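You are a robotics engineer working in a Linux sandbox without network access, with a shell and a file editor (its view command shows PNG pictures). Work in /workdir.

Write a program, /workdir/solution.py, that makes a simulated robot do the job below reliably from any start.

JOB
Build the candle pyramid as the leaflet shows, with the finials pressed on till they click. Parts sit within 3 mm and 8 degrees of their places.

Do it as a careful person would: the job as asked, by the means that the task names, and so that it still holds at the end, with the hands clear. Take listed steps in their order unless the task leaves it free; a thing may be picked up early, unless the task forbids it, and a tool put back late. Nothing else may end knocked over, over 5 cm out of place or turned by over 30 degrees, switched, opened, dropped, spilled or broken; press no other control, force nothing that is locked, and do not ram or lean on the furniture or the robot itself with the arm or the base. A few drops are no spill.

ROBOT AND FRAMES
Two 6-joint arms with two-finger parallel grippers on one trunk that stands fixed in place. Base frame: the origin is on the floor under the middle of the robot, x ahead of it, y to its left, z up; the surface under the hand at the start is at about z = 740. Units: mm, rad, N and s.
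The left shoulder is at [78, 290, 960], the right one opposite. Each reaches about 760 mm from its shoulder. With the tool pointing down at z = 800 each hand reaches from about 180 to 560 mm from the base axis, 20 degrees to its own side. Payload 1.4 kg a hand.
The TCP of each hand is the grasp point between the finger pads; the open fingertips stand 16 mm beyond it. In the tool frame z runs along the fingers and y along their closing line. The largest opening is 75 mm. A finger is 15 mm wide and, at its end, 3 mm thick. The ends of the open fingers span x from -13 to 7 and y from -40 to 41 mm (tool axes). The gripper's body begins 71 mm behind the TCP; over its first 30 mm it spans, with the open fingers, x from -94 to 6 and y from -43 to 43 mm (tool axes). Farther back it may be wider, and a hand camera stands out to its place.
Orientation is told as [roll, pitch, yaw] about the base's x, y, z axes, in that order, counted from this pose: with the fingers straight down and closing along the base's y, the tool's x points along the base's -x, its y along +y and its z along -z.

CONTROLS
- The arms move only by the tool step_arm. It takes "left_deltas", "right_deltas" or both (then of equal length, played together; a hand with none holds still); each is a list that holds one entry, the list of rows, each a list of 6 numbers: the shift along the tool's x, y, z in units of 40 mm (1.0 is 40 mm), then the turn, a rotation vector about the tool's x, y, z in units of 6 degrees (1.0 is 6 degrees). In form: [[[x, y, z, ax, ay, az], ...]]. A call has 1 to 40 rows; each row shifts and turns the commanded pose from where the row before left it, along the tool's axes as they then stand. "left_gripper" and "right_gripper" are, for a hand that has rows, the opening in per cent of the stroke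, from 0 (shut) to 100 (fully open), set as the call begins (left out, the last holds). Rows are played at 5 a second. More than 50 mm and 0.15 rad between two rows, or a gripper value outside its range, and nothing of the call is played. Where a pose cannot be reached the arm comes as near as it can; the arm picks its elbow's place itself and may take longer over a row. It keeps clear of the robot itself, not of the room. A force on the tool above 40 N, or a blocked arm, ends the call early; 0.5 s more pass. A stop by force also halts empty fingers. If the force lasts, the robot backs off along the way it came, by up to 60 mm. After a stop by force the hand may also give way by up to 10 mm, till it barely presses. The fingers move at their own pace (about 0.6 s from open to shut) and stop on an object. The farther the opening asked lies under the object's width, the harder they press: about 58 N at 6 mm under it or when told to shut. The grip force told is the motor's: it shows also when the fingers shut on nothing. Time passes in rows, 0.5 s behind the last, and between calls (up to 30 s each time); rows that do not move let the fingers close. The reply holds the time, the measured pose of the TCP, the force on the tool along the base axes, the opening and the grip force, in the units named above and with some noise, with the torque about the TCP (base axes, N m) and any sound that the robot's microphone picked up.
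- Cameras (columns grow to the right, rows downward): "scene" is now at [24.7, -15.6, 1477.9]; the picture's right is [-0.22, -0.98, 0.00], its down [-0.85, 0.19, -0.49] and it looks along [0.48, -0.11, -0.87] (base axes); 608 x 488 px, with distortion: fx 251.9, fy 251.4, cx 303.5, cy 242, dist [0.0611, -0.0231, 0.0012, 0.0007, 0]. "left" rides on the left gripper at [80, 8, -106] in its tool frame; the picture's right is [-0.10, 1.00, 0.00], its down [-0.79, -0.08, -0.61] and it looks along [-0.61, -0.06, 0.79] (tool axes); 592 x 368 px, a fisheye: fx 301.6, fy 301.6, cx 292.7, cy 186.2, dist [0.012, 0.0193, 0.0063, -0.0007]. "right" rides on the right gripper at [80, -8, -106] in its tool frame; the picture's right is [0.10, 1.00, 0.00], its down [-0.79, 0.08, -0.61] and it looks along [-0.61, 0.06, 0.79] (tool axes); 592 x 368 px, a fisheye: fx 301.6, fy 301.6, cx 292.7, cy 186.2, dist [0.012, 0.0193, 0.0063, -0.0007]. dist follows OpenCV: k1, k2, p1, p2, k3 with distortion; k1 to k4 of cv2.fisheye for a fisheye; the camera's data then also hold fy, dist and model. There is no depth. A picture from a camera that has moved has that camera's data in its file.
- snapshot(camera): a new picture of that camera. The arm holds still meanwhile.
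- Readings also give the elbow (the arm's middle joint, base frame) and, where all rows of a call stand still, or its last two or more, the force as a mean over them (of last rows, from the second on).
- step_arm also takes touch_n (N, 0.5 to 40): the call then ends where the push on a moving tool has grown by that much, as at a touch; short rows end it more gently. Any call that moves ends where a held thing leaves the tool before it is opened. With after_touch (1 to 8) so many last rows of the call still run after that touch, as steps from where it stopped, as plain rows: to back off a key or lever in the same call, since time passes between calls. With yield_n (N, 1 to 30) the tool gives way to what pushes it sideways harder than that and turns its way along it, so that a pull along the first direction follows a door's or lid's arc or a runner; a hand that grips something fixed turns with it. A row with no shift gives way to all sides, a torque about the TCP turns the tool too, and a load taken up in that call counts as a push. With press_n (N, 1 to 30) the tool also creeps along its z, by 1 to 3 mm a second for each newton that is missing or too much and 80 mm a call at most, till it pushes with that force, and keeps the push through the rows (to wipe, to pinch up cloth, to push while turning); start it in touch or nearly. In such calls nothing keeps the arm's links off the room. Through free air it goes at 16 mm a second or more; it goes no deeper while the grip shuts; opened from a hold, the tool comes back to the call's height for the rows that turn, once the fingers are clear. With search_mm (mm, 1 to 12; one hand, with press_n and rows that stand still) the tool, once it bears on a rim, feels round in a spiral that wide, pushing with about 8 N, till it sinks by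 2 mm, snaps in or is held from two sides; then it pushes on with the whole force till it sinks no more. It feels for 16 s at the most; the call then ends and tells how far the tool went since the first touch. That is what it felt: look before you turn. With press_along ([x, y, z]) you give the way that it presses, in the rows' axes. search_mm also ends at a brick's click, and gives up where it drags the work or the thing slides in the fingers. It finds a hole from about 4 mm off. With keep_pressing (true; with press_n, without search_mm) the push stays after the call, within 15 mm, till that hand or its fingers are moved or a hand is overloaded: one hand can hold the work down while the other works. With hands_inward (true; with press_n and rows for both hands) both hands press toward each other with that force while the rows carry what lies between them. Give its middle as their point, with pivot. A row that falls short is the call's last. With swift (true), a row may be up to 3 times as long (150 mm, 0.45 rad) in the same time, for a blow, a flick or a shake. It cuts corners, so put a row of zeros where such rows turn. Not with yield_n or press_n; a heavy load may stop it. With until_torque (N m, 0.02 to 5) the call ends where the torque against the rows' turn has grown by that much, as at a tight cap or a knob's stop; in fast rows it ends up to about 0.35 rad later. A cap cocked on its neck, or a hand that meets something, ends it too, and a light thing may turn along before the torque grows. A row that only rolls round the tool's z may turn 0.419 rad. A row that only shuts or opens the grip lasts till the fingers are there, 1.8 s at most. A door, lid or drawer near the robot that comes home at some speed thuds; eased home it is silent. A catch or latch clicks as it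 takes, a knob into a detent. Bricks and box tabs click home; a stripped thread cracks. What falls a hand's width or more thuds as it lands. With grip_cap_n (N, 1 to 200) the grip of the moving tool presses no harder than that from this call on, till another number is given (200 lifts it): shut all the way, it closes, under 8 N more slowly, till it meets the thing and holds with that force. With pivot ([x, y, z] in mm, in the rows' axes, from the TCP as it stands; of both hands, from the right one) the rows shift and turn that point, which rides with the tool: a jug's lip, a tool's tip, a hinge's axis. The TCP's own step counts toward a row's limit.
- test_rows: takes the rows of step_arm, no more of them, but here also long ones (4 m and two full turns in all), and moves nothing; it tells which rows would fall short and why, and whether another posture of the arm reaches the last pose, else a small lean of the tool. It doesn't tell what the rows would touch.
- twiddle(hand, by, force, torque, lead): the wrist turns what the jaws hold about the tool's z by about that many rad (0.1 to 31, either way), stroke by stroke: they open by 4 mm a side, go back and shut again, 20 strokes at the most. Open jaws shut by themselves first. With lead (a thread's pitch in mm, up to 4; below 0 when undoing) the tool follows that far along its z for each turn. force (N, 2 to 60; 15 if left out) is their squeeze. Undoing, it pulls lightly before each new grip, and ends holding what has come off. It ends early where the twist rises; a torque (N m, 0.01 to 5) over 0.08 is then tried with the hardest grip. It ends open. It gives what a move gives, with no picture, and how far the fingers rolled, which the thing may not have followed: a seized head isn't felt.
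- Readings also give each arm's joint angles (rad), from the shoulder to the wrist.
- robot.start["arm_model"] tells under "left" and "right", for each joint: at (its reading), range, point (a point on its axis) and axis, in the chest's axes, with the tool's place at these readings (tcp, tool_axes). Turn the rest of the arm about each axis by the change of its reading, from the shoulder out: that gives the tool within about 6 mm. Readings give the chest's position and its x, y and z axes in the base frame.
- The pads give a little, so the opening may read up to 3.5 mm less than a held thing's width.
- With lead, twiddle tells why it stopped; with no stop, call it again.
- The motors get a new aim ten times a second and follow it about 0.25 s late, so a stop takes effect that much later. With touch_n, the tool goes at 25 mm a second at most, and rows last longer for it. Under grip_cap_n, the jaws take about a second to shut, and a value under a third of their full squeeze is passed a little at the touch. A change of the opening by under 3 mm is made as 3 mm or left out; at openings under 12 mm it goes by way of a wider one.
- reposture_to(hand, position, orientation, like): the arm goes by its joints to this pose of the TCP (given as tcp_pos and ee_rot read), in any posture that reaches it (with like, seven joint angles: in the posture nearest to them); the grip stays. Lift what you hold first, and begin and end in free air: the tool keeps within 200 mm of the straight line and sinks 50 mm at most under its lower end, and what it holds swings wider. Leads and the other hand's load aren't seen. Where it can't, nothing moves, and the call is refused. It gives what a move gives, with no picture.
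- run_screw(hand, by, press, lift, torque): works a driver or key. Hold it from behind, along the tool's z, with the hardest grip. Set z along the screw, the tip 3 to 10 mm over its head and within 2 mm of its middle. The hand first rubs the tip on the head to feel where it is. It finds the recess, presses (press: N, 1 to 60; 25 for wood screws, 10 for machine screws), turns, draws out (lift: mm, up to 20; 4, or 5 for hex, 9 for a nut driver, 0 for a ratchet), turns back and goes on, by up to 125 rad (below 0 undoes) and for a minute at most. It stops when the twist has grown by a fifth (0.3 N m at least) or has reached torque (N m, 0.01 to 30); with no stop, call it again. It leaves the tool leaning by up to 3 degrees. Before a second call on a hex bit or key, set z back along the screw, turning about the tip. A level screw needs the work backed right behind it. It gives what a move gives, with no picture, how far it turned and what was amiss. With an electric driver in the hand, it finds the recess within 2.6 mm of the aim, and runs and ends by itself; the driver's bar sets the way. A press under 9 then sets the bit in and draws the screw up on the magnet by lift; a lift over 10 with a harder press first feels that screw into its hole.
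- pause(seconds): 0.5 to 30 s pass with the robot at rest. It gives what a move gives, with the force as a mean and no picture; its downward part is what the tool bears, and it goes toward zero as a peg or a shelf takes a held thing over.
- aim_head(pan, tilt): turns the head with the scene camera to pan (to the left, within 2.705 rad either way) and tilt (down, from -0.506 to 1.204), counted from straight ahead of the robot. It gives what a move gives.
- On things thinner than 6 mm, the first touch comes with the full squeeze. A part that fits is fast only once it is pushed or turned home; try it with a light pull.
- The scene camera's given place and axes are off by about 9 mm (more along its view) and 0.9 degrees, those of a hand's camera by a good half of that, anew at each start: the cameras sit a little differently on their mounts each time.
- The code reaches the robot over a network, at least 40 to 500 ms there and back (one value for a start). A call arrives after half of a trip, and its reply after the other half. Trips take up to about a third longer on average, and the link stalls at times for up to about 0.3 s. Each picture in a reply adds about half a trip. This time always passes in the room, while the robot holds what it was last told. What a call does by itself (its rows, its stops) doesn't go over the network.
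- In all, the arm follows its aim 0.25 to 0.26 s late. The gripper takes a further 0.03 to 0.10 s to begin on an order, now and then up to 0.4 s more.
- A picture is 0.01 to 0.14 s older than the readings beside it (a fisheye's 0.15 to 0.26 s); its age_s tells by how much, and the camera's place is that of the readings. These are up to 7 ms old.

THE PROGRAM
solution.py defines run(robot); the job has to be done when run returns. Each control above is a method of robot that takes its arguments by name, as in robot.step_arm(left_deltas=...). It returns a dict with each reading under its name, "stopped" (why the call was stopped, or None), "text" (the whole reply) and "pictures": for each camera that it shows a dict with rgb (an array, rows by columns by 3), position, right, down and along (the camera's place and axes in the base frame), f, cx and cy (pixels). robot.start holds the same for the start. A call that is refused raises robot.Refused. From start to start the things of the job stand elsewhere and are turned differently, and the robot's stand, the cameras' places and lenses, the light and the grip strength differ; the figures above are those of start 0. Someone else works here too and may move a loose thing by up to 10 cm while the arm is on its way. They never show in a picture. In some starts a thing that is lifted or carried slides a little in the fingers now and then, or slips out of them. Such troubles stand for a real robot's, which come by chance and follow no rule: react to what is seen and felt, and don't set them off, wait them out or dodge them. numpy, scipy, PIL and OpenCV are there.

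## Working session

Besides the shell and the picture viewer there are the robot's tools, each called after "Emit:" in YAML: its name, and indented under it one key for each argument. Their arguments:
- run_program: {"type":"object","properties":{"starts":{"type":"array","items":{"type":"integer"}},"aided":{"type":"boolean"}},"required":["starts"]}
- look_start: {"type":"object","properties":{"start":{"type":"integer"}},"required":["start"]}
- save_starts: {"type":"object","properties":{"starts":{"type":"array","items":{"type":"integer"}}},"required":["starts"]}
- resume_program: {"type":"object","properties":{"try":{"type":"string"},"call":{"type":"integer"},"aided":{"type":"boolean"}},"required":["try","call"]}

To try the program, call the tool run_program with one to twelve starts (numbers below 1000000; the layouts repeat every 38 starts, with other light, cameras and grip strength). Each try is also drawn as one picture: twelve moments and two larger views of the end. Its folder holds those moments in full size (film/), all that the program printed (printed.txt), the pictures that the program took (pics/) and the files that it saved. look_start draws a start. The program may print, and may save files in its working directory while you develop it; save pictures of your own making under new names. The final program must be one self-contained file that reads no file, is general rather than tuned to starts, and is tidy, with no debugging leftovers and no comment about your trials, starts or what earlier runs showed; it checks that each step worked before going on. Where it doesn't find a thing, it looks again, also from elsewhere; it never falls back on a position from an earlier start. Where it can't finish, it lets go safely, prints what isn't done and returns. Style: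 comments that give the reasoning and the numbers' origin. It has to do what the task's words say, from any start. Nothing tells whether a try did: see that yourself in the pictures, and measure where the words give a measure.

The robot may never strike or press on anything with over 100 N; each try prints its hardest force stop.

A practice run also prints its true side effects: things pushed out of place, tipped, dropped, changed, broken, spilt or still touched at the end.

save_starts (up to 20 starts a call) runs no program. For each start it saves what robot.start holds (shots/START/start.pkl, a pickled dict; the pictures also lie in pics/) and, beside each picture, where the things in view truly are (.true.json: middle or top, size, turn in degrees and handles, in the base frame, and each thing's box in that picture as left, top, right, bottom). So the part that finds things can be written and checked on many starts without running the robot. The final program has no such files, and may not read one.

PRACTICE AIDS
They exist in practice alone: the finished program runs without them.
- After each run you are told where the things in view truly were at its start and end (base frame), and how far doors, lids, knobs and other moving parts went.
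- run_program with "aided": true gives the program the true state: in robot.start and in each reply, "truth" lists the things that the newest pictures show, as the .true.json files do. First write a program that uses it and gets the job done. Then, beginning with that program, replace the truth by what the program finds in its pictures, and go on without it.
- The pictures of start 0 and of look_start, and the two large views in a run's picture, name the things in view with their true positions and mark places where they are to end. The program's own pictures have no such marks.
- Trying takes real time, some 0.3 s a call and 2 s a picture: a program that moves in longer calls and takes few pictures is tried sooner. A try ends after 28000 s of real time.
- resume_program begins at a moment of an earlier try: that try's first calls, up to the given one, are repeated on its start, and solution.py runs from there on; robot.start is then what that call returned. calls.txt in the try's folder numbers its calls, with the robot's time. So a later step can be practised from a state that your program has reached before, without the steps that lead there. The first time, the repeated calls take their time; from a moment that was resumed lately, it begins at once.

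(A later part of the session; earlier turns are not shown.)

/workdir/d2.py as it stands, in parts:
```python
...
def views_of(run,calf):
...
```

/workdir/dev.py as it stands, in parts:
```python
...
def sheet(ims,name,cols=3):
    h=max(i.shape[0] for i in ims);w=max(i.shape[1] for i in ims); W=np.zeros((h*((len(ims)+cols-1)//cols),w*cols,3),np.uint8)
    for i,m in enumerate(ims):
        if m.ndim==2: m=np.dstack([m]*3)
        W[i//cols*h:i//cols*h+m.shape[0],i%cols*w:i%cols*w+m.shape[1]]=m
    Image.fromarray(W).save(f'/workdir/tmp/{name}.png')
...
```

```bash
cd /workdir && cat kin.py xlib.py xlib2.py mock.py
```

```text
import numpy as np, pickle, time, cv2
from scipy.spatial.transform import Rotation as Rot
np.set_printoptions(precision=2,suppress=True,linewidth=170)
R0=np.diag([-1.,1,-1])
SIDE={'left':1,'right':-1}
def rx(a): c,s=np.cos(a),np.sin(a); return np.array([[1,0,0],[0,c,-s],[0,s,c]])
def ry(a): c,s=np.cos(a),np.sin(a); return np.array([[c,0,s],[0,1,0],[-s,0,c]])
def rz(a): c,s=np.cos(a),np.sin(a); return np.array([[c,-s,0],[s,c,0],[0,0,1]])
L1,L2,DL=264.,np.hypot(60,245),np.arctan2(60,245)
TOOL=np.array([44.,0,166.4])
LO=np.array([-2.5,-1.535,DL,-1.535,-1.535,-2.059]);HI=np.array([2.5,2.059,3.05,1.535,1.535,2.059])
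def fk(h,q):
    ph=q[1]+q[2]+q[3]; e=q[1]+q[2]-DL
    r=20+L1*np.sin(q[1])+L2*np.sin(e)+74*np.sin(ph); z=960+L1*np.cos(q[1])+L2*np.cos(e)+74*np.cos(ph)
    R=rz(q[0])@ry(ph)@rx(q[4])@rz(q[5])
    return np.array([60+r*np.cos(q[0]),300*SIDE[h]+r*np.sin(q[0]),z])+R@TOOL,R
def ik(h,p,R,margin=0.):
    W=p-R@TOOL-[60,300*SIDE[h],960]
    a=np.arctan2(W[1],W[0]); M=rz(-a)@R
    b5=-np.arcsin(np.clip(M[1,2],-1,1)); ph=np.arctan2(M[0,2],M[2,2])%(2*np.pi); b6=np.arctan2(M[1,0],M[1,1])
    r=np.hypot(W[0],W[1])-20-74*np.sin(ph); z=W[2]-74*np.cos(ph)
    c=(r*r+z*z-L1*L1-L2*L2)/(2*L1*L2)
    if abs(c)>1: return None
    e=np.arccos(c); q2=np.arctan2(r,z)-np.arctan2(L2*np.sin(e),L1+L2*c)
    q=np.array([a,q2,e+DL,ph-q2-e-DL,b5,b6])
    return q if np.all(q>LO+margin) and np.all(q<HI-margin) else None
def joints(r,h):
    q=r[h+'_joint angles']; s=-SIDE[h]
    return np.array([s*q[0],q[1],q[3],q[4],s*(q[5]-np.pi/2),s*q[6]])
def pose(r,h):
    return np.array(r[h+'_tcp_pos']), Rot.from_euler('xyz',r[h+'_ee_rot']).as_matrix()@R0
def att(head,pitch,roll=0):
    return rz(np.radians(head))@ry(-np.radians(pitch))@R0@rz(np.radians(roll))
def jac(h,q):
    p,R=fk(h,q);J=np.zeros((6,6))
    for i in range(6):
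        d=np.zeros(6);d[i]=1e-6;p2,R2=fk(h,q+d)
        J[:3,i]=(p2-p)/1e-6;J[3:,i]=Rot.from_matrix(R2@R.T).as_rotvec()/1e-6
    return J
def rows_of(poses):
    out=[]
    for (p,R),(p2,R2) in zip(poses,poses[1:]):
        out.append([float(v) for v in (*(R.T@(p2-p)/40),*(np.degrees(Rot.from_matrix(R.T@R2).as_rotvec())/6))])
    return out
def line(p,R,p2,R2,mm,deg):
    rv=Rot.from_matrix(R.T@R2).as_rotvec()
    n=int(max(1,np.ceil(np.linalg.norm(p2-p)/mm),np.ceil(np.degrees(np.linalg.norm(rv))/deg)))
    return [(p+(p2-p)*i/n,R@Rot.from_rotvec(rv*i/n).as_matrix()) for i in range(1,n+1)]
KNOWN=('time_s','left_','right_','chest','head pan','right joints','left joints')
def extra(r): return ' / '.join(l for l in r['text'].split('\n') if not l.startswith(KNOWN))
class X:
    def __init__(s,robot):
        s.robot=robot; s.r=robot.start
        s.cmd={h:pose(s.r,h) for h in('left','right')}
        s.log=[('start',{},robot.start,dict(s.cmd))]; s.quiet=False
    def call(s,name,**k):
        r=getattr(s.robot,name)(**k); s.log.append((name,k,r,dict(s.cmd)))
        if 'time_s' in r: s.r=r
        return r
    def play(s,h,poses,grip=None,tag='',**k):
        for p,R in poses:
            if ik(h,p,R) is None: print('UNREACH',h,p,tag); return None
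        rw=rows_of([s.cmd[h]]+poses); s.cmd[h]=poses[-1]
        if grip is not None: k[h+'_gripper']=grip
        for i in range(0,len(rw),40):
            r=s.call('step_arm',**{h+'_deltas':[rw[i:i+40]]},**k)
            if extra(r): print('   ',extra(r))
        if not s.quiet: s.show(tag,h,r)
        return r
    def go(s,h,p,e=(0,0),mm=20,deg=5,**k):
        return s.play(h,line(*s.cmd[h],np.array(p,float),att(*e) if len(np.shape(e))==1 else e,mm,deg),tag='go %s'%np.array(p,float),**k)
    def goq(s,h,q2,**k):
        q=ik(h,*s.cmd[h]); n=1
        while True:
            poses=[fk(h,q+(q2-q)*i/n) for i in range(n+1)]
            rw=np.array(rows_of(poses))
            if np.linalg.norm(rw[:,:3],axis=1).max()<.7 and np.linalg.norm(rw[:,3:],axis=1).max()<1.1: break
            n+=1
        return s.play(h,poses[1:],tag='goq %s'%poses[-1][0],**k)
    def goj(s,h,p,e=(0,0),**k):
        q2=ik(h,np.array(p,float),att(*e) if len(np.shape(e))==1 else e,.02)
        if q2 is None: print('UNREACH',h,p,e); return None
        return s.goq(h,q2,**k)
    def show(s,t,h,r):
        print(len(s.log)-1,h[0],t,'->',r[h+'_tcp_pos'],np.degrees(r[h+'_ee_rot']).round(1),r[h+'_wrist_force'],r[h+'_opening'],r[h+'_finger_force'],r['stopped'] or '')
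    def snap(s,c):
        return s.call('snapshot',camera=c)
    def save(s): pickle.dump(s.log,open('log.pkl','wb'))
def run(robot):
    x=X(robot)
    try: main(x)
    finally: x.save()
def grav(h,q):
    ph=q[1]+q[2]+q[3]; e=q[1]+q[2]-DL
    R=ry(ph)@rx(q[4]); g=R@[0,0,80]
    r4=74*np.sin(ph)+g[0]; r3=r4+L2*np.sin(e); r2=r3+L1*np.sin(q[1])
    t5=np.cross(g,[0,0,-1])@ry(ph)[:,0]
    return np.array([0,(r2-350)/400,(r3-250)/250,r4/150,t5/80,0])
BAND=np.array([10,23,14,24,20,17])/1000
def qread(r,h):
    q=joints(r,h); p,R=pose(r,h); p0,Ra=fk(h,q); w=np.array([10]*3+[1000]*3)
    return q+np.linalg.lstsq(np.r_[jac(h,q)*w[:,None],np.eye(6)*1600],np.r_[np.r_[p-p0,Rot.from_matrix(R@Ra.T).as_rotvec()]*w,np.zeros(6)])[0]
class A:
    def __init__(s,x,h,cal):
        s.x=x;s.h=h;s.X=cal[h]; s.des=qread(x.r,h); s.c=s.des.copy(); s.s=np.zeros(6); s.quiet=False
    def q(s): return qread(s.x.r,s.h)
    def true(s,q=None):
        if q is None: q=s.q()+np.radians(s.X['bl'])*s.s
        X=s.X;p,R=fk(s.h,q+np.radians(X['off']+X['g']*grav(s.h,q))); return p+X['sh'],R
    def inv(s,p,R):
        X=s.X;q=ik(s.h,p-X['sh'],R,-.1); assert q is not None,(p,R)
        return q-np.radians(X['off']+X['g']*grav(s.h,q))
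    def follow(s,qs,gain=.6,grip=None,**k):
        P=[fk(s.h,s.c)]; bl=np.radians(s.X['bl'])
        for i,q in enumerate(qs):
            d=q-s.des; f=np.clip(d/.001,-1,1)
            if i==0 and f.any(): P+=line(*P[-1],*fk(s.h,s.des+.8*BAND*f-bl*s.s),45,8)
            s.s=np.clip(s.s+d/.003,-1,1); s.des=q; s.c=q+BAND*f-bl*s.s
            P+=line(*P[-1],*fk(s.h,s.c),45,8)
        rw=rows_of(P)+[[0]*6]*2
        if grip is not None: k[s.h+'_gripper']=grip/.75
        for i in range(0,len(rw),40): r=s.x.call('step_arm',**{s.h+'_deltas':[rw[i:i+40]]},**k)
        e=s.q()+bl*s.s-s.des; s.rep(r,e)
        s.des=s.des+gain*e; s.c=s.c+gain*e
        return r
    def rep(s,r,e=None):
        if e is None: e=s.q()-s.des
        if not s.quiet: print(len(s.x.log)-1,r['time_s'],s.h[0],s.true()[0].round(1),'err',(s.true()[0]-s.true(s.des)[0]).round(1),(e*1000).round().astype(int),r[s.h+'_wrist_force'],r[s.h+'_opening'],r['stopped'] or '',extra(r))
    def lin(s,p,R=None,mm=12,**k):
        p0,Ra=s.true(s.des)
        if R is None: R=s.R
        s.R=R
        return s.follow([s.inv(*a) for a in line(p0,Ra,np.array(p,float),R,mm,5)],**k)
    def jnt(s,p,R,**k):
        s.R=R; q=s.inv(np.array(p,float),R); n=int(max(np.abs(q-s.des).max()/.1,np.linalg.norm(s.true(s.des)[0]-p)/25))+1
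        return s.follow([s.des+(q-s.des)*(i+1)/n for i in range(n)],**k)
    def grip(s,mm,**k): return s.follow([s.des]*2,grip=mm,gain=0,**k)
    def raw(s,rows,**k):
        r=s.x.call('step_arm',**{s.h+'_deltas':[rows]},**k); s.rep(r); return r
    def reset(s): s.des=s.q(); s.c=s.des.copy()
def mount(h):
    s=SIDE[h]; U,_,V=np.linalg.svd(np.array([[-.0975*s,-.7878,-.6081],[.9952,-.0772*s,-.0596*s],[0,-.611,.7916]])); return np.array([80,8.*s,-106]),U@V
def where(x,cam,name,P):
    T=[t for t in x.snap(cam)['truth'] if name in t['name']]; t=min(T,key=lambda t:np.hypot(t['centre'][0]-P[0],t['centre'][1]-P[1])); print('   truth',name,t['centre'],t['tilt'],t['yaw'],t['foot_top_z']); return np.array(t['centre'][:2]+t['foot_top_z'][:1])
Z=np.array([0,0,1.])
import sys,pickle,json,runpy,os
exec(open('/workdir/kin.py').read())
class M:
    class Refused(Exception): pass
    def __init__(s,n):
        s.start=pickle.load(open(f'/workdir/shots/{n}/start.pkl','rb')); s.start['truth']=json.load(open(f'/workdir/shots/{n}/pics/000_scene.true.json'))['things']
        s.r=dict(s.start); s.c={h:pose(s.r,h) for h in SIDE}
    def rep(s):
        r=dict(s.r); r['text']=''
        for h in SIDE: r[h+'_tcp_pos']=list(s.c[h][0]); r[h+'_ee_rot']=list(Rot.from_matrix(s.c[h][1]@R0).as_euler('xyz'))
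        for h in SIDE: q=ik(h,*s.c[h],-.3); t=-SIDE[h]; r[h+"_joint angles"]=[t*q[0],q[1],0,q[2],q[3],t*q[4]+np.pi/2,t*q[5]]
        return r
    def step_arm(s,**k):
        for h in SIDE:
            for row in k.get(h+'_deltas',[[]])[0]:
                p,R=s.c[h]; row=np.array(row); assert np.linalg.norm(row[:3])<1.25 and np.linalg.norm(row[3:])<1.43
                s.c[h]=p+R@row[:3]*40,R@Rot.from_rotvec(np.radians(row[3:]*6)).as_matrix()
        return s.rep()
    def __getattr__(s,n): return lambda **k:s.rep()
os.chdir('/workdir/tmp'); runpy.run_path('/workdir/solution.py')['run'](M(int(sys.argv[1]))); print('mock ok')
```

```bash
cd /workdir && cat dev.py cam.py a4b.py lay.py; cat exp.py; ls runs tmp | head -80
```

```text
exec(open('/workdir/kin.py').read()); exec(open('/workdir/cam.py').read())
import glob,sys,json
from PIL import Image
def load(run):
    log=pickle.load(open(glob.glob(f'/workdir/runs/{run}/log.pkl')[0],'rb')); out=[]; last=None
    for i,(n,k,r,cmd) in enumerate(log):
        if 'time_s' in r: last=r
        if n=='snapshot':
            h=k['camera']; c=Cam(r['pictures'][h]); c.h=h; c.r=last; c.cmd=cmd; c.i=i; c.truth=r.get('truth')
            if h!='scene': c.q=ik(h,*pose(last,h),-.2)
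            out.append(c)
    return log,out
def sheet(ims,name,cols=3):
    h=max(i.shape[0] for i in ims);w=max(i.shape[1] for i in ims); W=np.zeros((h*((len(ims)+cols-1)//cols),w*cols,3),np.uint8)
    for i,m in enumerate(ims):
        if m.ndim==2: m=np.dstack([m]*3)
        W[i//cols*h:i//cols*h+m.shape[0],i%cols*w:i%cols*w+m.shape[1]]=m
    Image.fromarray(W).save(f'/workdir/tmp/{name}.png')
def mount(h):
    s=SIDE[h]; U,_,V=np.linalg.svd(np.array([[-.0975*s,-.7878,-.6081],[.9952,-.0772*s,-.0596*s],[0,-.611,.7916]])); return np.array([80,8.*s,-106]),U@V
def grav(h,q):
    ph=q[1]+q[2]+q[3]; e=q[1]+q[2]-DL
    R=ry(ph)@rx(q[4]); g=R@[0,0,80]
    r4=74*np.sin(ph)+g[0]; r3=r4+L2*np.sin(e); r2=r3+L1*np.sin(q[1])
    t5=np.cross(g,[0,0,-1])@ry(ph)[:,0]
    return np.array([0,(r2-350)/400,(r3-250)/250,r4/150,t5/80,0])
def true_tool(h,q,X,s=0):
    p,R=fk(h,q+np.radians(X['off']+X['g']*grav(h,q)+X['bl']*s)); return p+X['sh'],R
def set_true(c,cal):
    X=cal[c.h]; p,R=true_tool(c.h,c.q,X); mp,mR=mount(c.h)
    c.p,c.R=p+R@(mp+X['mt']),R@Rot.from_rotvec(np.radians(X['mr'])).as_matrix()@mR
def rect(c,O,U,V,ur,vr,res=.25,grid=10,gain=1,gamma=1):
    us=np.arange(ur[0],ur[1],res);vs=np.arange(vr[0],vr[1],res)
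    P=O+us[None,:,None]*U+vs[:,None,None]*V
    o=cv2.remap(c.rgb,c.proj(P).astype(np.float32),None,cv2.INTER_CUBIC); o=np.clip((o/255.)**gamma*gain*255,0,255).astype(np.uint8); g=o.copy()
    for u in range(int(np.ceil(ur[0]/grid))*grid,int(ur[1]),grid):
        x=int(round((u-ur[0])/res)); cv2.line(g,(x,0),(x,9999),(255,255,0) if u else (255,0,0),1); cv2.putText(o,str(u),(x+1,10),0,.35,(255,255,255))
    for v in range(int(np.ceil(vr[0]/grid))*grid,int(vr[1]),grid):
        y=int(round((v-vr[0])/res)); cv2.line(g,(0,y),(9999,y),(255,255,0) if v else (255,0,0),1); cv2.putText(o,str(v),(0,y-1),0,.35,(255,255,255))
    return (o*.75+g*.25).astype(np.uint8)
class Cam:
    def __init__(s,pic):
        s.rgb=pic['rgb']; s.f=np.array([pic['f'],pic.get('fy',pic['f'])]); s.c=np.array([pic['cx'],pic['cy']]); s.k=np.array(pic['dist']); s.fish=pic['model']=='fisheye'
        s.p=np.array(pic['position'],float); U,_,V=np.linalg.svd(np.array([pic['right'],pic['down'],pic['along']]).T); s.R=U@V
    def pix(s,X):
        k=s.k
        if s.fish:
            r=np.hypot(X[...,0],X[...,1])+1e-12; t=np.arctan2(r,X[...,2]); u=t*t
            return X[...,:2]*(t*(1+u*(k[0]+u*(k[1]+u*(k[2]+u*k[3]))))/r)[...,None]*s.f+s.c
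        x,y=X[...,0]/X[...,2],X[...,1]/X[...,2]; u=x*x+y*y; g=1+u*(k[0]+u*(k[1]+u*k[4]))
        return np.stack([x*g+2*k[2]*x*y+k[3]*(u+2*x*x),y*g+k[2]*(u+2*y*y)+2*k[3]*x*y],-1)*s.f+s.c
    def proj(s,P): return s.pix((P-s.p)@s.R)
    def ray_c(s,uv):
        uv=np.asarray(uv,float); d=(uv-s.c)/s.f; m=d.copy()
        for _ in range(12):
            if s.fish:
                t=np.linalg.norm(m,axis=-1,keepdims=True)+1e-12; X=np.concatenate([m/t*np.sin(t),np.cos(t)],-1)
            else: X=np.concatenate([m,np.ones_like(m[...,:1])],-1)
            m=m+(uv-s.pix(X))/s.f
        return X/np.linalg.norm(X,axis=-1,keepdims=True)
    def ray(s,uv): return s.ray_c(uv)@s.R.T
    def at_z(s,uv,z):
        d=s.ray(uv); return s.p+d*((z-s.p[2])/d[...,2])[...,None]
    def ortho(s,x0,x1,y0,y1,z,res=1.):
        xs=np.arange(x1,x0,-res);ys=np.arange(y1,y0,-res)
        P=np.stack(np.broadcast_arrays(xs[:,None],ys[None],z),-1).astype(float)
        uv=s.proj(P).astype(np.float32)
        return cv2.remap(s.rgb,uv,None,cv2.INTER_CUBIC),uv
from dev import *
from scipy.optimize import least_squares
res=pickle.load(open('tmp/obs.pkl','rb'))
def mount(h):
    s=SIDE[h]; U,_,V=np.linalg.svd(np.array([[-.0975*s,-.7878,-.6081],[.9952,-.0772*s,-.0596*s],[0,-.611,.7916]])); return np.array([80,8.*s,-106]),U@V
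def grav(h,q):
    ph=q[1]+q[2]+q[3]; e=q[1]+q[2]-DL
    R=ry(ph)@rx(q[4]); g=R@[0,0,80]
    r4=74*np.sin(ph)+g[0]; r3=r4+L2*np.sin(e); r2=r3+L1*np.sin(q[1])
    t5=np.cross(g,[0,0,-1])@ry(ph)[:,0]
    return np.array([0,(r2-350)/400,(r3-250)/250,r4/150,t5/80,0])
G=dict(off=[6]*6,mt=[5]*3,mr=[.5]*3,g=[.7]*6,bl=[.5]*6,gain=[2]*6,sh=[30]*3,l1=[30]*3,l4=[30]*3,l5=[30]*3,r4=[5]*3,r0=[3]*3,mz=[100],ln=[10,10])
E=lambda s,a:Rot.from_euler(s,a[:,None]).as_matrix()
def model(h,D,X):
    q=D['q']+np.radians(X['off']+X['g']*D['g']+X['bl']*D['s']+X['gain']*(D['q']-[0,.4,1.4,1,0,0]))
    ph=q[:,1]+q[:,2]+q[:,3]; e=q[:,1]+q[:,2]-DL
    R1=Rot.from_rotvec(np.radians(X['r0'])).as_matrix()@E('z',q[:,0]);R4=R1@E('y',ph)@Rot.from_rotvec(np.radians(X['r4'])).as_matrix();R5=R4@E('x',q[:,4]);R=R5@E('z',q[:,5])
    a,b=L1+X['ln'][0],L2+X['ln'][1]
    v=np.stack([20+a*np.sin(q[:,1])+b*np.sin(e),0*e,a*np.cos(q[:,1])+b*np.cos(e)],1)+X['l1']
    mp,mR=mount(h)
    p=[60,300*SIDE[h],960]+X['sh']+np.einsum('nij,nj->ni',R1,v)+R4@([0,0,74]+X['l4'])+R5@X['l5']+R@(TOOL+mp+X['mt']+[0,0,X['mz'][0]])
    return p,R@Rot.from_rotvec(np.radians(X['mr'])).as_matrix()@mR
for run,(L,obs) in res.items():
  log,cs=load(run); C={c.i:c for c in cs}; DD={}
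  L[:4,2]=759;L[4:8,2]=748;L[8:12,2]=750;L[12:,2]=765; L[12:,1]-=np.arange(1,5)*.8
  for h in SIDE:
    O=[o for o in obs if o['h']==h and len(o['ok'])>=11]
    DD[h]=dict(q=np.array([o['q'] for o in O]),g=np.array([grav(h,o['q']) for o in O]),s=np.array([np.tanh((o['qc']-o['q'])/.004) for o in O]),n=np.concatenate([[i]*len(o['ok']) for i,o in enumerate(O)]),ok=np.concatenate([o['ok'] for o in O]),m=np.concatenate([o['m'] for o in O]),c=C[O[0]['i']])
    S=[]
    for o in O:
        qs=[joints(r,h) for n,k,r,cmd in log[:o['i']] if n=='pause']
        S.append(np.clip((qs[-1]-qs[-2])/.005,-1,1) if len(qs)>1 else np.sign(o['qc']-o['q']))
    DD[h]['s']=np.array(S)
  b=['off','mt','mr','bl']
  for use in(b+['g','sh'],):
    sig=np.concatenate([G[k] for k in use]);n=len(sig)
    def un(x):
        X={k:np.zeros(len(G[k])) for k in G};i=0
        for k in use: X[k]=x[i:i+len(G[k])];i+=len(G[k])
        return X
    def f(x):
        P=L[:,:3]+x[2*n:].reshape(-1,3); r=[]
        for i,h in enumerate(SIDE):
            D=DD[h];p,R=model(h,D,un(x[i*n:i*n+n]))
            r.append((D['c'].pix(np.einsum('ni,nij->nj',P[D['ok']]-p[D['n']],R[D['n']]))-D['m']).ravel()/.3)
        return np.concatenate(r+[x[:n]/sig,x[n:2*n]/sig,x[2*n:]/.7])
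    s=least_squares(f,np.zeros(2*n+48),method='lm'); e=s.fun[:-2*n-48]*.3
    print(run,use[4:],'rms %.2f med %.2f cost %.0f'%(e.std(),np.median(abs(e))*1.48,s.cost))
    pickle.dump({h:un(s.x[i*n:i*n+n]) for i,h in enumerate(SIDE)},open('tmp/cal_'+run[4:]+'.pkl','wb'))
    if 1:
      for k in(0,n): print('   ',' '.join(f'{a}{v}' for a,v in un(s.x[k:k+n]).items() if a in use))
import json,pickle,numpy as np
for s in range(38):
    d=pickle.load(open(f'shots/{s}/start.pkl','rb'))
    th={}
    for c in ['scene','left','right']:
        for t in json.load(open(f'shots/{s}/pics/000_{c}.true.json'))['things']:
            th[(t['name'],tuple(t['centre']))]=t
    by={}
    for (n,c),t in th.items(): by.setdefault(n,[]).append(t)
    o=f'{s} '
    for n in by:
        if 'candle' in n: continue
        l=by[n]
        if 'pillar' in n: l=[l[0],l[-1]]
        o+=n.split()[-1][:4]+' '+' '.join(f"{t['centre'][0]:.0f},{t['centre'][1]:.0f}"+(f"T{t['tilt']}" if t['tilt'] else '')+(f"/{t['yaw']:.0f}" if 'base' in n else '') for t in l)+' | '
    print(o)
def main(x):
    cal=pickle.load(open('/workdir/tmp/cal_start10.pkl','rb')); snap=x.snap
    L,R=A(x,'left',cal),A(x,'right',cal); L.quiet=R.quiet=True
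    def view(a,P,head,pitch,dist,ang=20):
        Rr=att(head,pitch); an=np.radians(ang); p=np.array(P)-Rr@(np.array([80,0,-106])+dist*np.array([-np.sin(an),0,np.cos(an)]))
        up=np.r_[p[:2],max(p[2],975)]
        a.jnt(up,Rr);a.lin(p,mm=20); x.call('pause',seconds=.5); snap(a.h);a.lin(up,mm=25)
    view(L,[312,133,872],-15,58,85,26)
    view(L,[480,217,765],-20,42,150,12)
    view(L,[480,217,765],-20,10,190,17)
    L.jnt([330,300,1030],att(-20,40))
    view(R,[320,10,768],85,50,100,22)
    view(R,[445,-70,755],50,52,120,15)
    view(R,[366,-201,755],20,48,120,14)
    view(R,[518,-202,752],20,48,140,14)
    view(R,[258,-134,888],50,58,85,26)
    view(R,[278,-212,748],0,0,135,25)
    view(R,[253,-260,748],60,10,125,25)
    view(R,[265,-236,748],0,45,100,20)
    view(R,[265,-236,748],90,45,100,20)
    view(R,[265,-236,748],-45,40,110,20)
runs:
002_start1
004_start1
005_start1
006_start10
006_start21
006_start8
007_start10
008_start10
008_start8
009_start10
010_start10
011_start10
012_start10
013_start10
014_start10
015_start10
016_start10

tmp:
a.png
b.png
cal_start10.pkl
cal_start21.pkl
cal_start8.pkl
log.pkl
m0.png
m1.png
obs.pkl
```

View /workdir/start0/pics/000_scene.png

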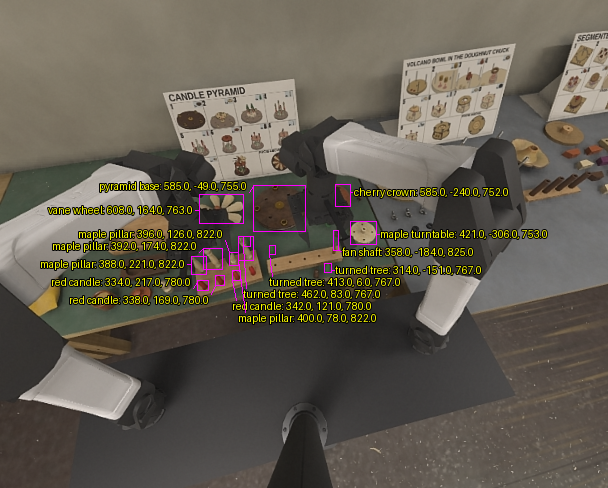

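View /workdir/start0/pics/000_left.png

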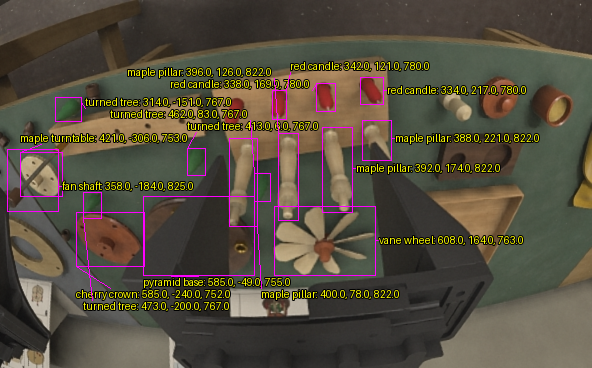

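```bash
cd /workdir && python lay.py; ls runs/005_start1/pics runs/016_start10/pics; cat shots/10/pics/000_scene.true.json | head -c 1500
```

```text
0 base 585,-49/-89 | turn 421,-306 | crow 585,-240 | shaf 358,-184 | whee 608,164 | pill 388,221 400,78 | tree 413,6 462,83 314,-151 473,-200 | 
1 base 552,-26/-90 | turn 474,-269 | crow 618,-219 | shaf 377,-217 | whee 602,182 | pill 394,243 391,99 | tree 683,-15 350,-307 318,-177 584,-345 | 
2 base 595,-90/-90 | turn 473,-341 | crow 654,-278 | shaf 445,-229 | whee 635,122 | pill 502,200 448,67 | tree 480,-52T101 364,-341 363,-107 593,-385 | 
3 base 445,-40/-90 | turn 343,-306 | crow 547,-244 | shaf 258,-184 | whee 502,185 | pill 295,264 335,125 | tree 312,-92 308,14 201,-186 387,-208 | 
4 base 502,44/-92 | turn 405,-182 | crow 577,-184 | shaf 308,-84 | whee 528,275 | pill 368,342 381,198 | tree 255,300 270,-24 257,-152 260,121 | 
5 base 445,110/-90 | turn 335,-128 | crow 502,-107 | shaf 258,-34 | whee 486,333 | pill 336,423 349,280 | tree 320,173 216,63 206,293 219,129 | 
6 base 495,-40/-90 | turn 336,-282 | crow 562,-255 | shaf 308,-184 | whee 554,176 | pill 359,268 391,127 | tree 364,-35 258,55 359,-197 630,-22 | 
7 base 631,-42/-86 | turn 488,-278 | crow 648,-273 | shaf 408,-184 | whee 633,165 | pill 481,249 460,106 | tree 352,-63 374,-150 501,-199 500,-11 | 
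8 base 545,10/-90 | turn 481,-190 | crow 634,-235 | shaf 358,-134 | whee 622,227 | pill 408,320 401,176 | tree 307,-22 417,-101 321,-89 371,-307 | 
9 base 584,16/174 | turn 468,-233 | crow 619,-214 | shaf 358,-134 | whee 589,232 | pill 405,303 389,160 | tree 302,-144 484,-123 312,-80 404,34 | 
10 base 445,10/-90 | turn 366,-201 | crow 518,-202 | shaf 258,-134 | whee 480,217 | pill 312,277 312,133 | tree 203,185 201,-294 320,10 299,-118 | 
11 base 595,10/-90 | turn 495,-251 | crow 692,-204 | shaf 408,-134 | whee 655,226 | pill 443,303 460,160 | tree 366,-66 723,39 359,-303 609,-309 | 
12 base 621,14/-92 | turn 441,-250 | crow 644,-180 | shaf 386,-152 | whee 648,228 | pill 470,282 476,138 | tree 398,339 461,-9 354,-132 464,-154 | 
13 base 598,112/-76 | turn 434,-141 | crow 580,-94 | shaf 358,-34 | whee 584,336 | pill 400,417 396,273 | tree 416,17 302,-25 298,81T100 587,-194 | 
14 base 486,48/-91 | turn 350,-187 | crow 515,-168 | shaf 299,-69 | whee 487,264 | pill 348,328 347,184 | tree 371,390 205,217 344,69 202,14 | 
15 base 553,57/-86 | turn 409,-180 | crow 586,-135 | shaf 328,-83 | whee 560,265 | pill 362,327 362,183 | tree 259,28 267,102 418,284 429,63T101 | 
16 base 531,-95/-98 | turn 385,-335 | crow 542,-322 | shaf 317,-244 | whee 526,135 | pill 365,177 339,35 | tree 288,-2T66 272,-339T100 263,-169 382,-242 | 
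17 base 449,-31/-92 | turn 312,-292 | crow 489,-253 | shaf 258,-184 | whee 444,175 | pill 311,220 310,76 | tree 293,20 307,292 205,18 297,-109 | 
18 base 436,-54/-90 | turn 351,-222 | crow 485,-240 | shaf 258,-184 | whee 500,186 | pill 328,230 320,87 | tree 573,58 220,-216 270,-221 378,-329 | 
19 base 492,93/-92 | turn 270,-167 | crow 575,-150 | shaf 258,-34 | whee 523,301 | pill 298,411 314,268 | tree 412,-37 365,-28 295,71 301,162 | 
20 base 484,-53/8 | turn 344,-276 | crow 512,-279 | shaf 258,-184 | whee 481,173 | pill 318,215 320,71 | tree 204,47 305,-52 220,-57 260,-255 | 
21 base 545,10/-90 | turn 426,-302 | crow 608,-229 | shaf 358,-134 | whee 553,230 | pill 420,291 406,148 | tree 314,-187 301,84 413,44 416,-22 | 
22 base 453,124/-90 | turn 296,-126 | crow 494,-108 | shaf 258,-34 | whee 461,331 | pill 312,377 312,233 | tree 310,124 208,7 310,-209 220,90 | 
23 base 595,60/-90 | turn 485,-185 | crow 655,-136 | shaf 408,-84 | whee 627,272 | pill 477,358 446,218 | tree 353,107 358,21 505,-109 599,-245 | 
24 base 595,110/-90 | turn 491,-161 | crow 651,-127 | shaf 415,-15 | whee 629,317 | pill 491,424 487,280 | tree 365,96 356,335 355,190 539,-73 | 
25 base 608,8/-89 | turn 576,-257 | crow 742,-218 | shaf 408,-134 | whee 641,220 | pill 504,293 503,149 | tree 376,339 353,93 460,0 446,-43 | 
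26 base 568,19/-87 | turn 446,-240 | crow 602,-238 | shaf 358,-134 | whee 560,243 | pill 402,280 411,136 | tree 312,-203 425,62 307,-113 409,3 | 
27 base 484,12/179 | turn 345,-272 | crow 517,-212 | shaf 258,-134 | whee 495,216 | pill 312,264 306,120 | tree 348,-7 367,294 208,-12 309,60 | 
28 base 534,-49/-85 | turn 392,-274 | crow 571,-268 | shaf 308,-184 | whee 524,169 | pill 362,227 362,83 | tree 257,109 363,34T101 427,33T101 271,-5 | 
29 base 531,54/-85 | turn 399,-150 | crow 535,-140 | shaf 308,-84 | whee 528,284 | pill 369,362 392,220 | tree 267,-32 378,101T101 281,-126 255,271 | 
30 base 450,56/-91 | turn 352,-203 | crow 573,-143 | shaf 258,-67 | whee 430,275 | pill 294,356 292,212 | tree 215,-35 298,64 262,-215 211,-256 | 
31 base 596,-109/-90 | turn 475,-335 | crow 684,-319 | shaf 408,-234 | whee 612,110 | pill 454,220 450,76 | tree 354,-236 370,-282 471,-98 558,-290 | 
32 base 503,106/-90 | turn 393,-148 | crow 547,-92 | shaf 308,-34 | whee 542,315 | pill 363,405 340,263 | tree 418,401 274,-51 443,-32 263,79 | 
33 base 580,121/-87 | turn 435,-111 | crow 580,-94 | shaf 332,-42 | whee 580,321 | pill 398,408 408,265 | tree 336,-96 303,115 464,354 329,-202 | 
34 base 472,-2/175 | turn 361,-298 | crow 505,-210 | shaf 258,-134 | whee 455,238 | pill 303,296 310,152 | tree 296,79 324,28 316,-224 222,-89 | 
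35 base 629,-51/-179 | turn 528,-282 | crow 696,-269 | shaf 422,-209 | whee 697,184 | pill 491,212 486,68 | tree 364,-56 357,17 477,-51 518,-206 | 
36 base 545,60/-90 | turn 437,-201 | crow 609,-156 | shaf 358,-84 | whee 588,263 | pill 413,367 392,225 | tree 413,124 310,-226 301,61 397,-109 | 
37 base 545,110/-90 | turn 474,-108 | crow 630,-118 | shaf 358,-34 | whee 581,330 | pill 434,396 412,253 | tree 301,389 309,97 405,149 307,183 | 
runs/005_start1/pics:
000_left.json
000_left.png
000_right.json
000_right.png
000_scene.json
000_scene.png
003_scene.json
003_scene.png
009_right.json
009_right.png
012_right.json
012_right.png
014_right.json
014_right.png
016_right.json
016_right.png
019_right.json
019_right.png
021_right.json
021_right.png
023_right.json
023_right.png
026_right.json
026_right.png
028_right.json
028_right.png
030_right.json
030_right.png

runs/016_start10/pics:
000_left.json
000_left.png
000_right.json
000_right.png
000_scene.json
000_scene.png
005_left.json
005_left.png
011_left.json
011_left.png
018_left.json
018_left.png
026_right.json
026_right.png
033_right.json
033_right.png
039_right.json
039_right.png
046_right.json
046_right.png
052_right.json
052_right.png
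059_right.json
059_right.png
065_right.json
065_right.png
072_right.json
072_right.png
078_right.json
078_right.png
085_right.json
085_right.png
{"time_s": 0.0, "things": [{"name": "pyramid base", "centre": [445.0, 10.0, 755.0], "size": [190.0, 190.0, 31.0], "yaw": -90.0, "tilt": 0, "foot_top_z": [740.0, 771.0], "box": [262, 191, 328, 253]}, {"name": "maple turntable", "centre": [366.0, -201.0, 753.0], "size": [86.0, 86.0, 27.0], "yaw": -82.0, "tilt": 0, "foot_top_z": [740.0, 767.0], "box": [356, 235, 388, 263]}, {"name": "cherry crown", "centre": [518.0, -202.0, 752.0], "size": [140.0, 140.0, 25.0], "yaw": -105.0, "tilt": 0, "foot_top_z": [740.0, 765.0], "box": [343, 193, 391, 222]}, {"name": "fan shaft", "centre": [258.0, -134.0, 825.0], "size": [16.0, 16.0, 162.0], "yaw": -90.0, "tilt": 0, "foot_top_z": [744.0, 906.0], "box": [351, 259, 364, 280]}, {"name": "vane wheel", "centre": [480.0, 217.0, 763.0], "size": [170.0, 170.0, 46.0], "yaw": -175.0, "tilt": 0, "foot_top_z": [740.0, 786.0], "box": [198, 185, 254, 237]}, {"name": "maple pillar", "centre": [312.0, 277.0, 822.0], "size": [18.0, 18.0, 139.0], "yaw": -90.0, "tilt": 0, "foot_top_z": [753.0, 892.0], "box": [171, 239, 196, 265]}, {"name": "turned tree", "centre": [203.0, 185.0, 767.0], "size": [21.0, 21.0, 55.0], "yaw": -162.0, "tilt": 0, "foot_top_z": [740.0, 795.0], "box": [218, 299, 228, 309]}, {"name": "red candle", "centre": [258.0, 277.0, 780.0], "size": [14.0, 14.0, 72.0], "yaw": -90.0, "tilt": 0, "foot_top_z": [744.0, 816.0], "box": [180, 274, 192, 285]}, {"name": "maple pillar", "centre": [312.0, 229.0, 822.0], "size": [18.0, 18.0, 139.0], "yaw": -90
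```

```bash
cd /workdir && cat > t2.py <<'E'
from d2 import *
V=views_of('016_start10',10)
sheet([v.rgb[::-1,::-1] for v in V[:12]],'a',3)
E
python t2.py
```

```text
(no output)
```

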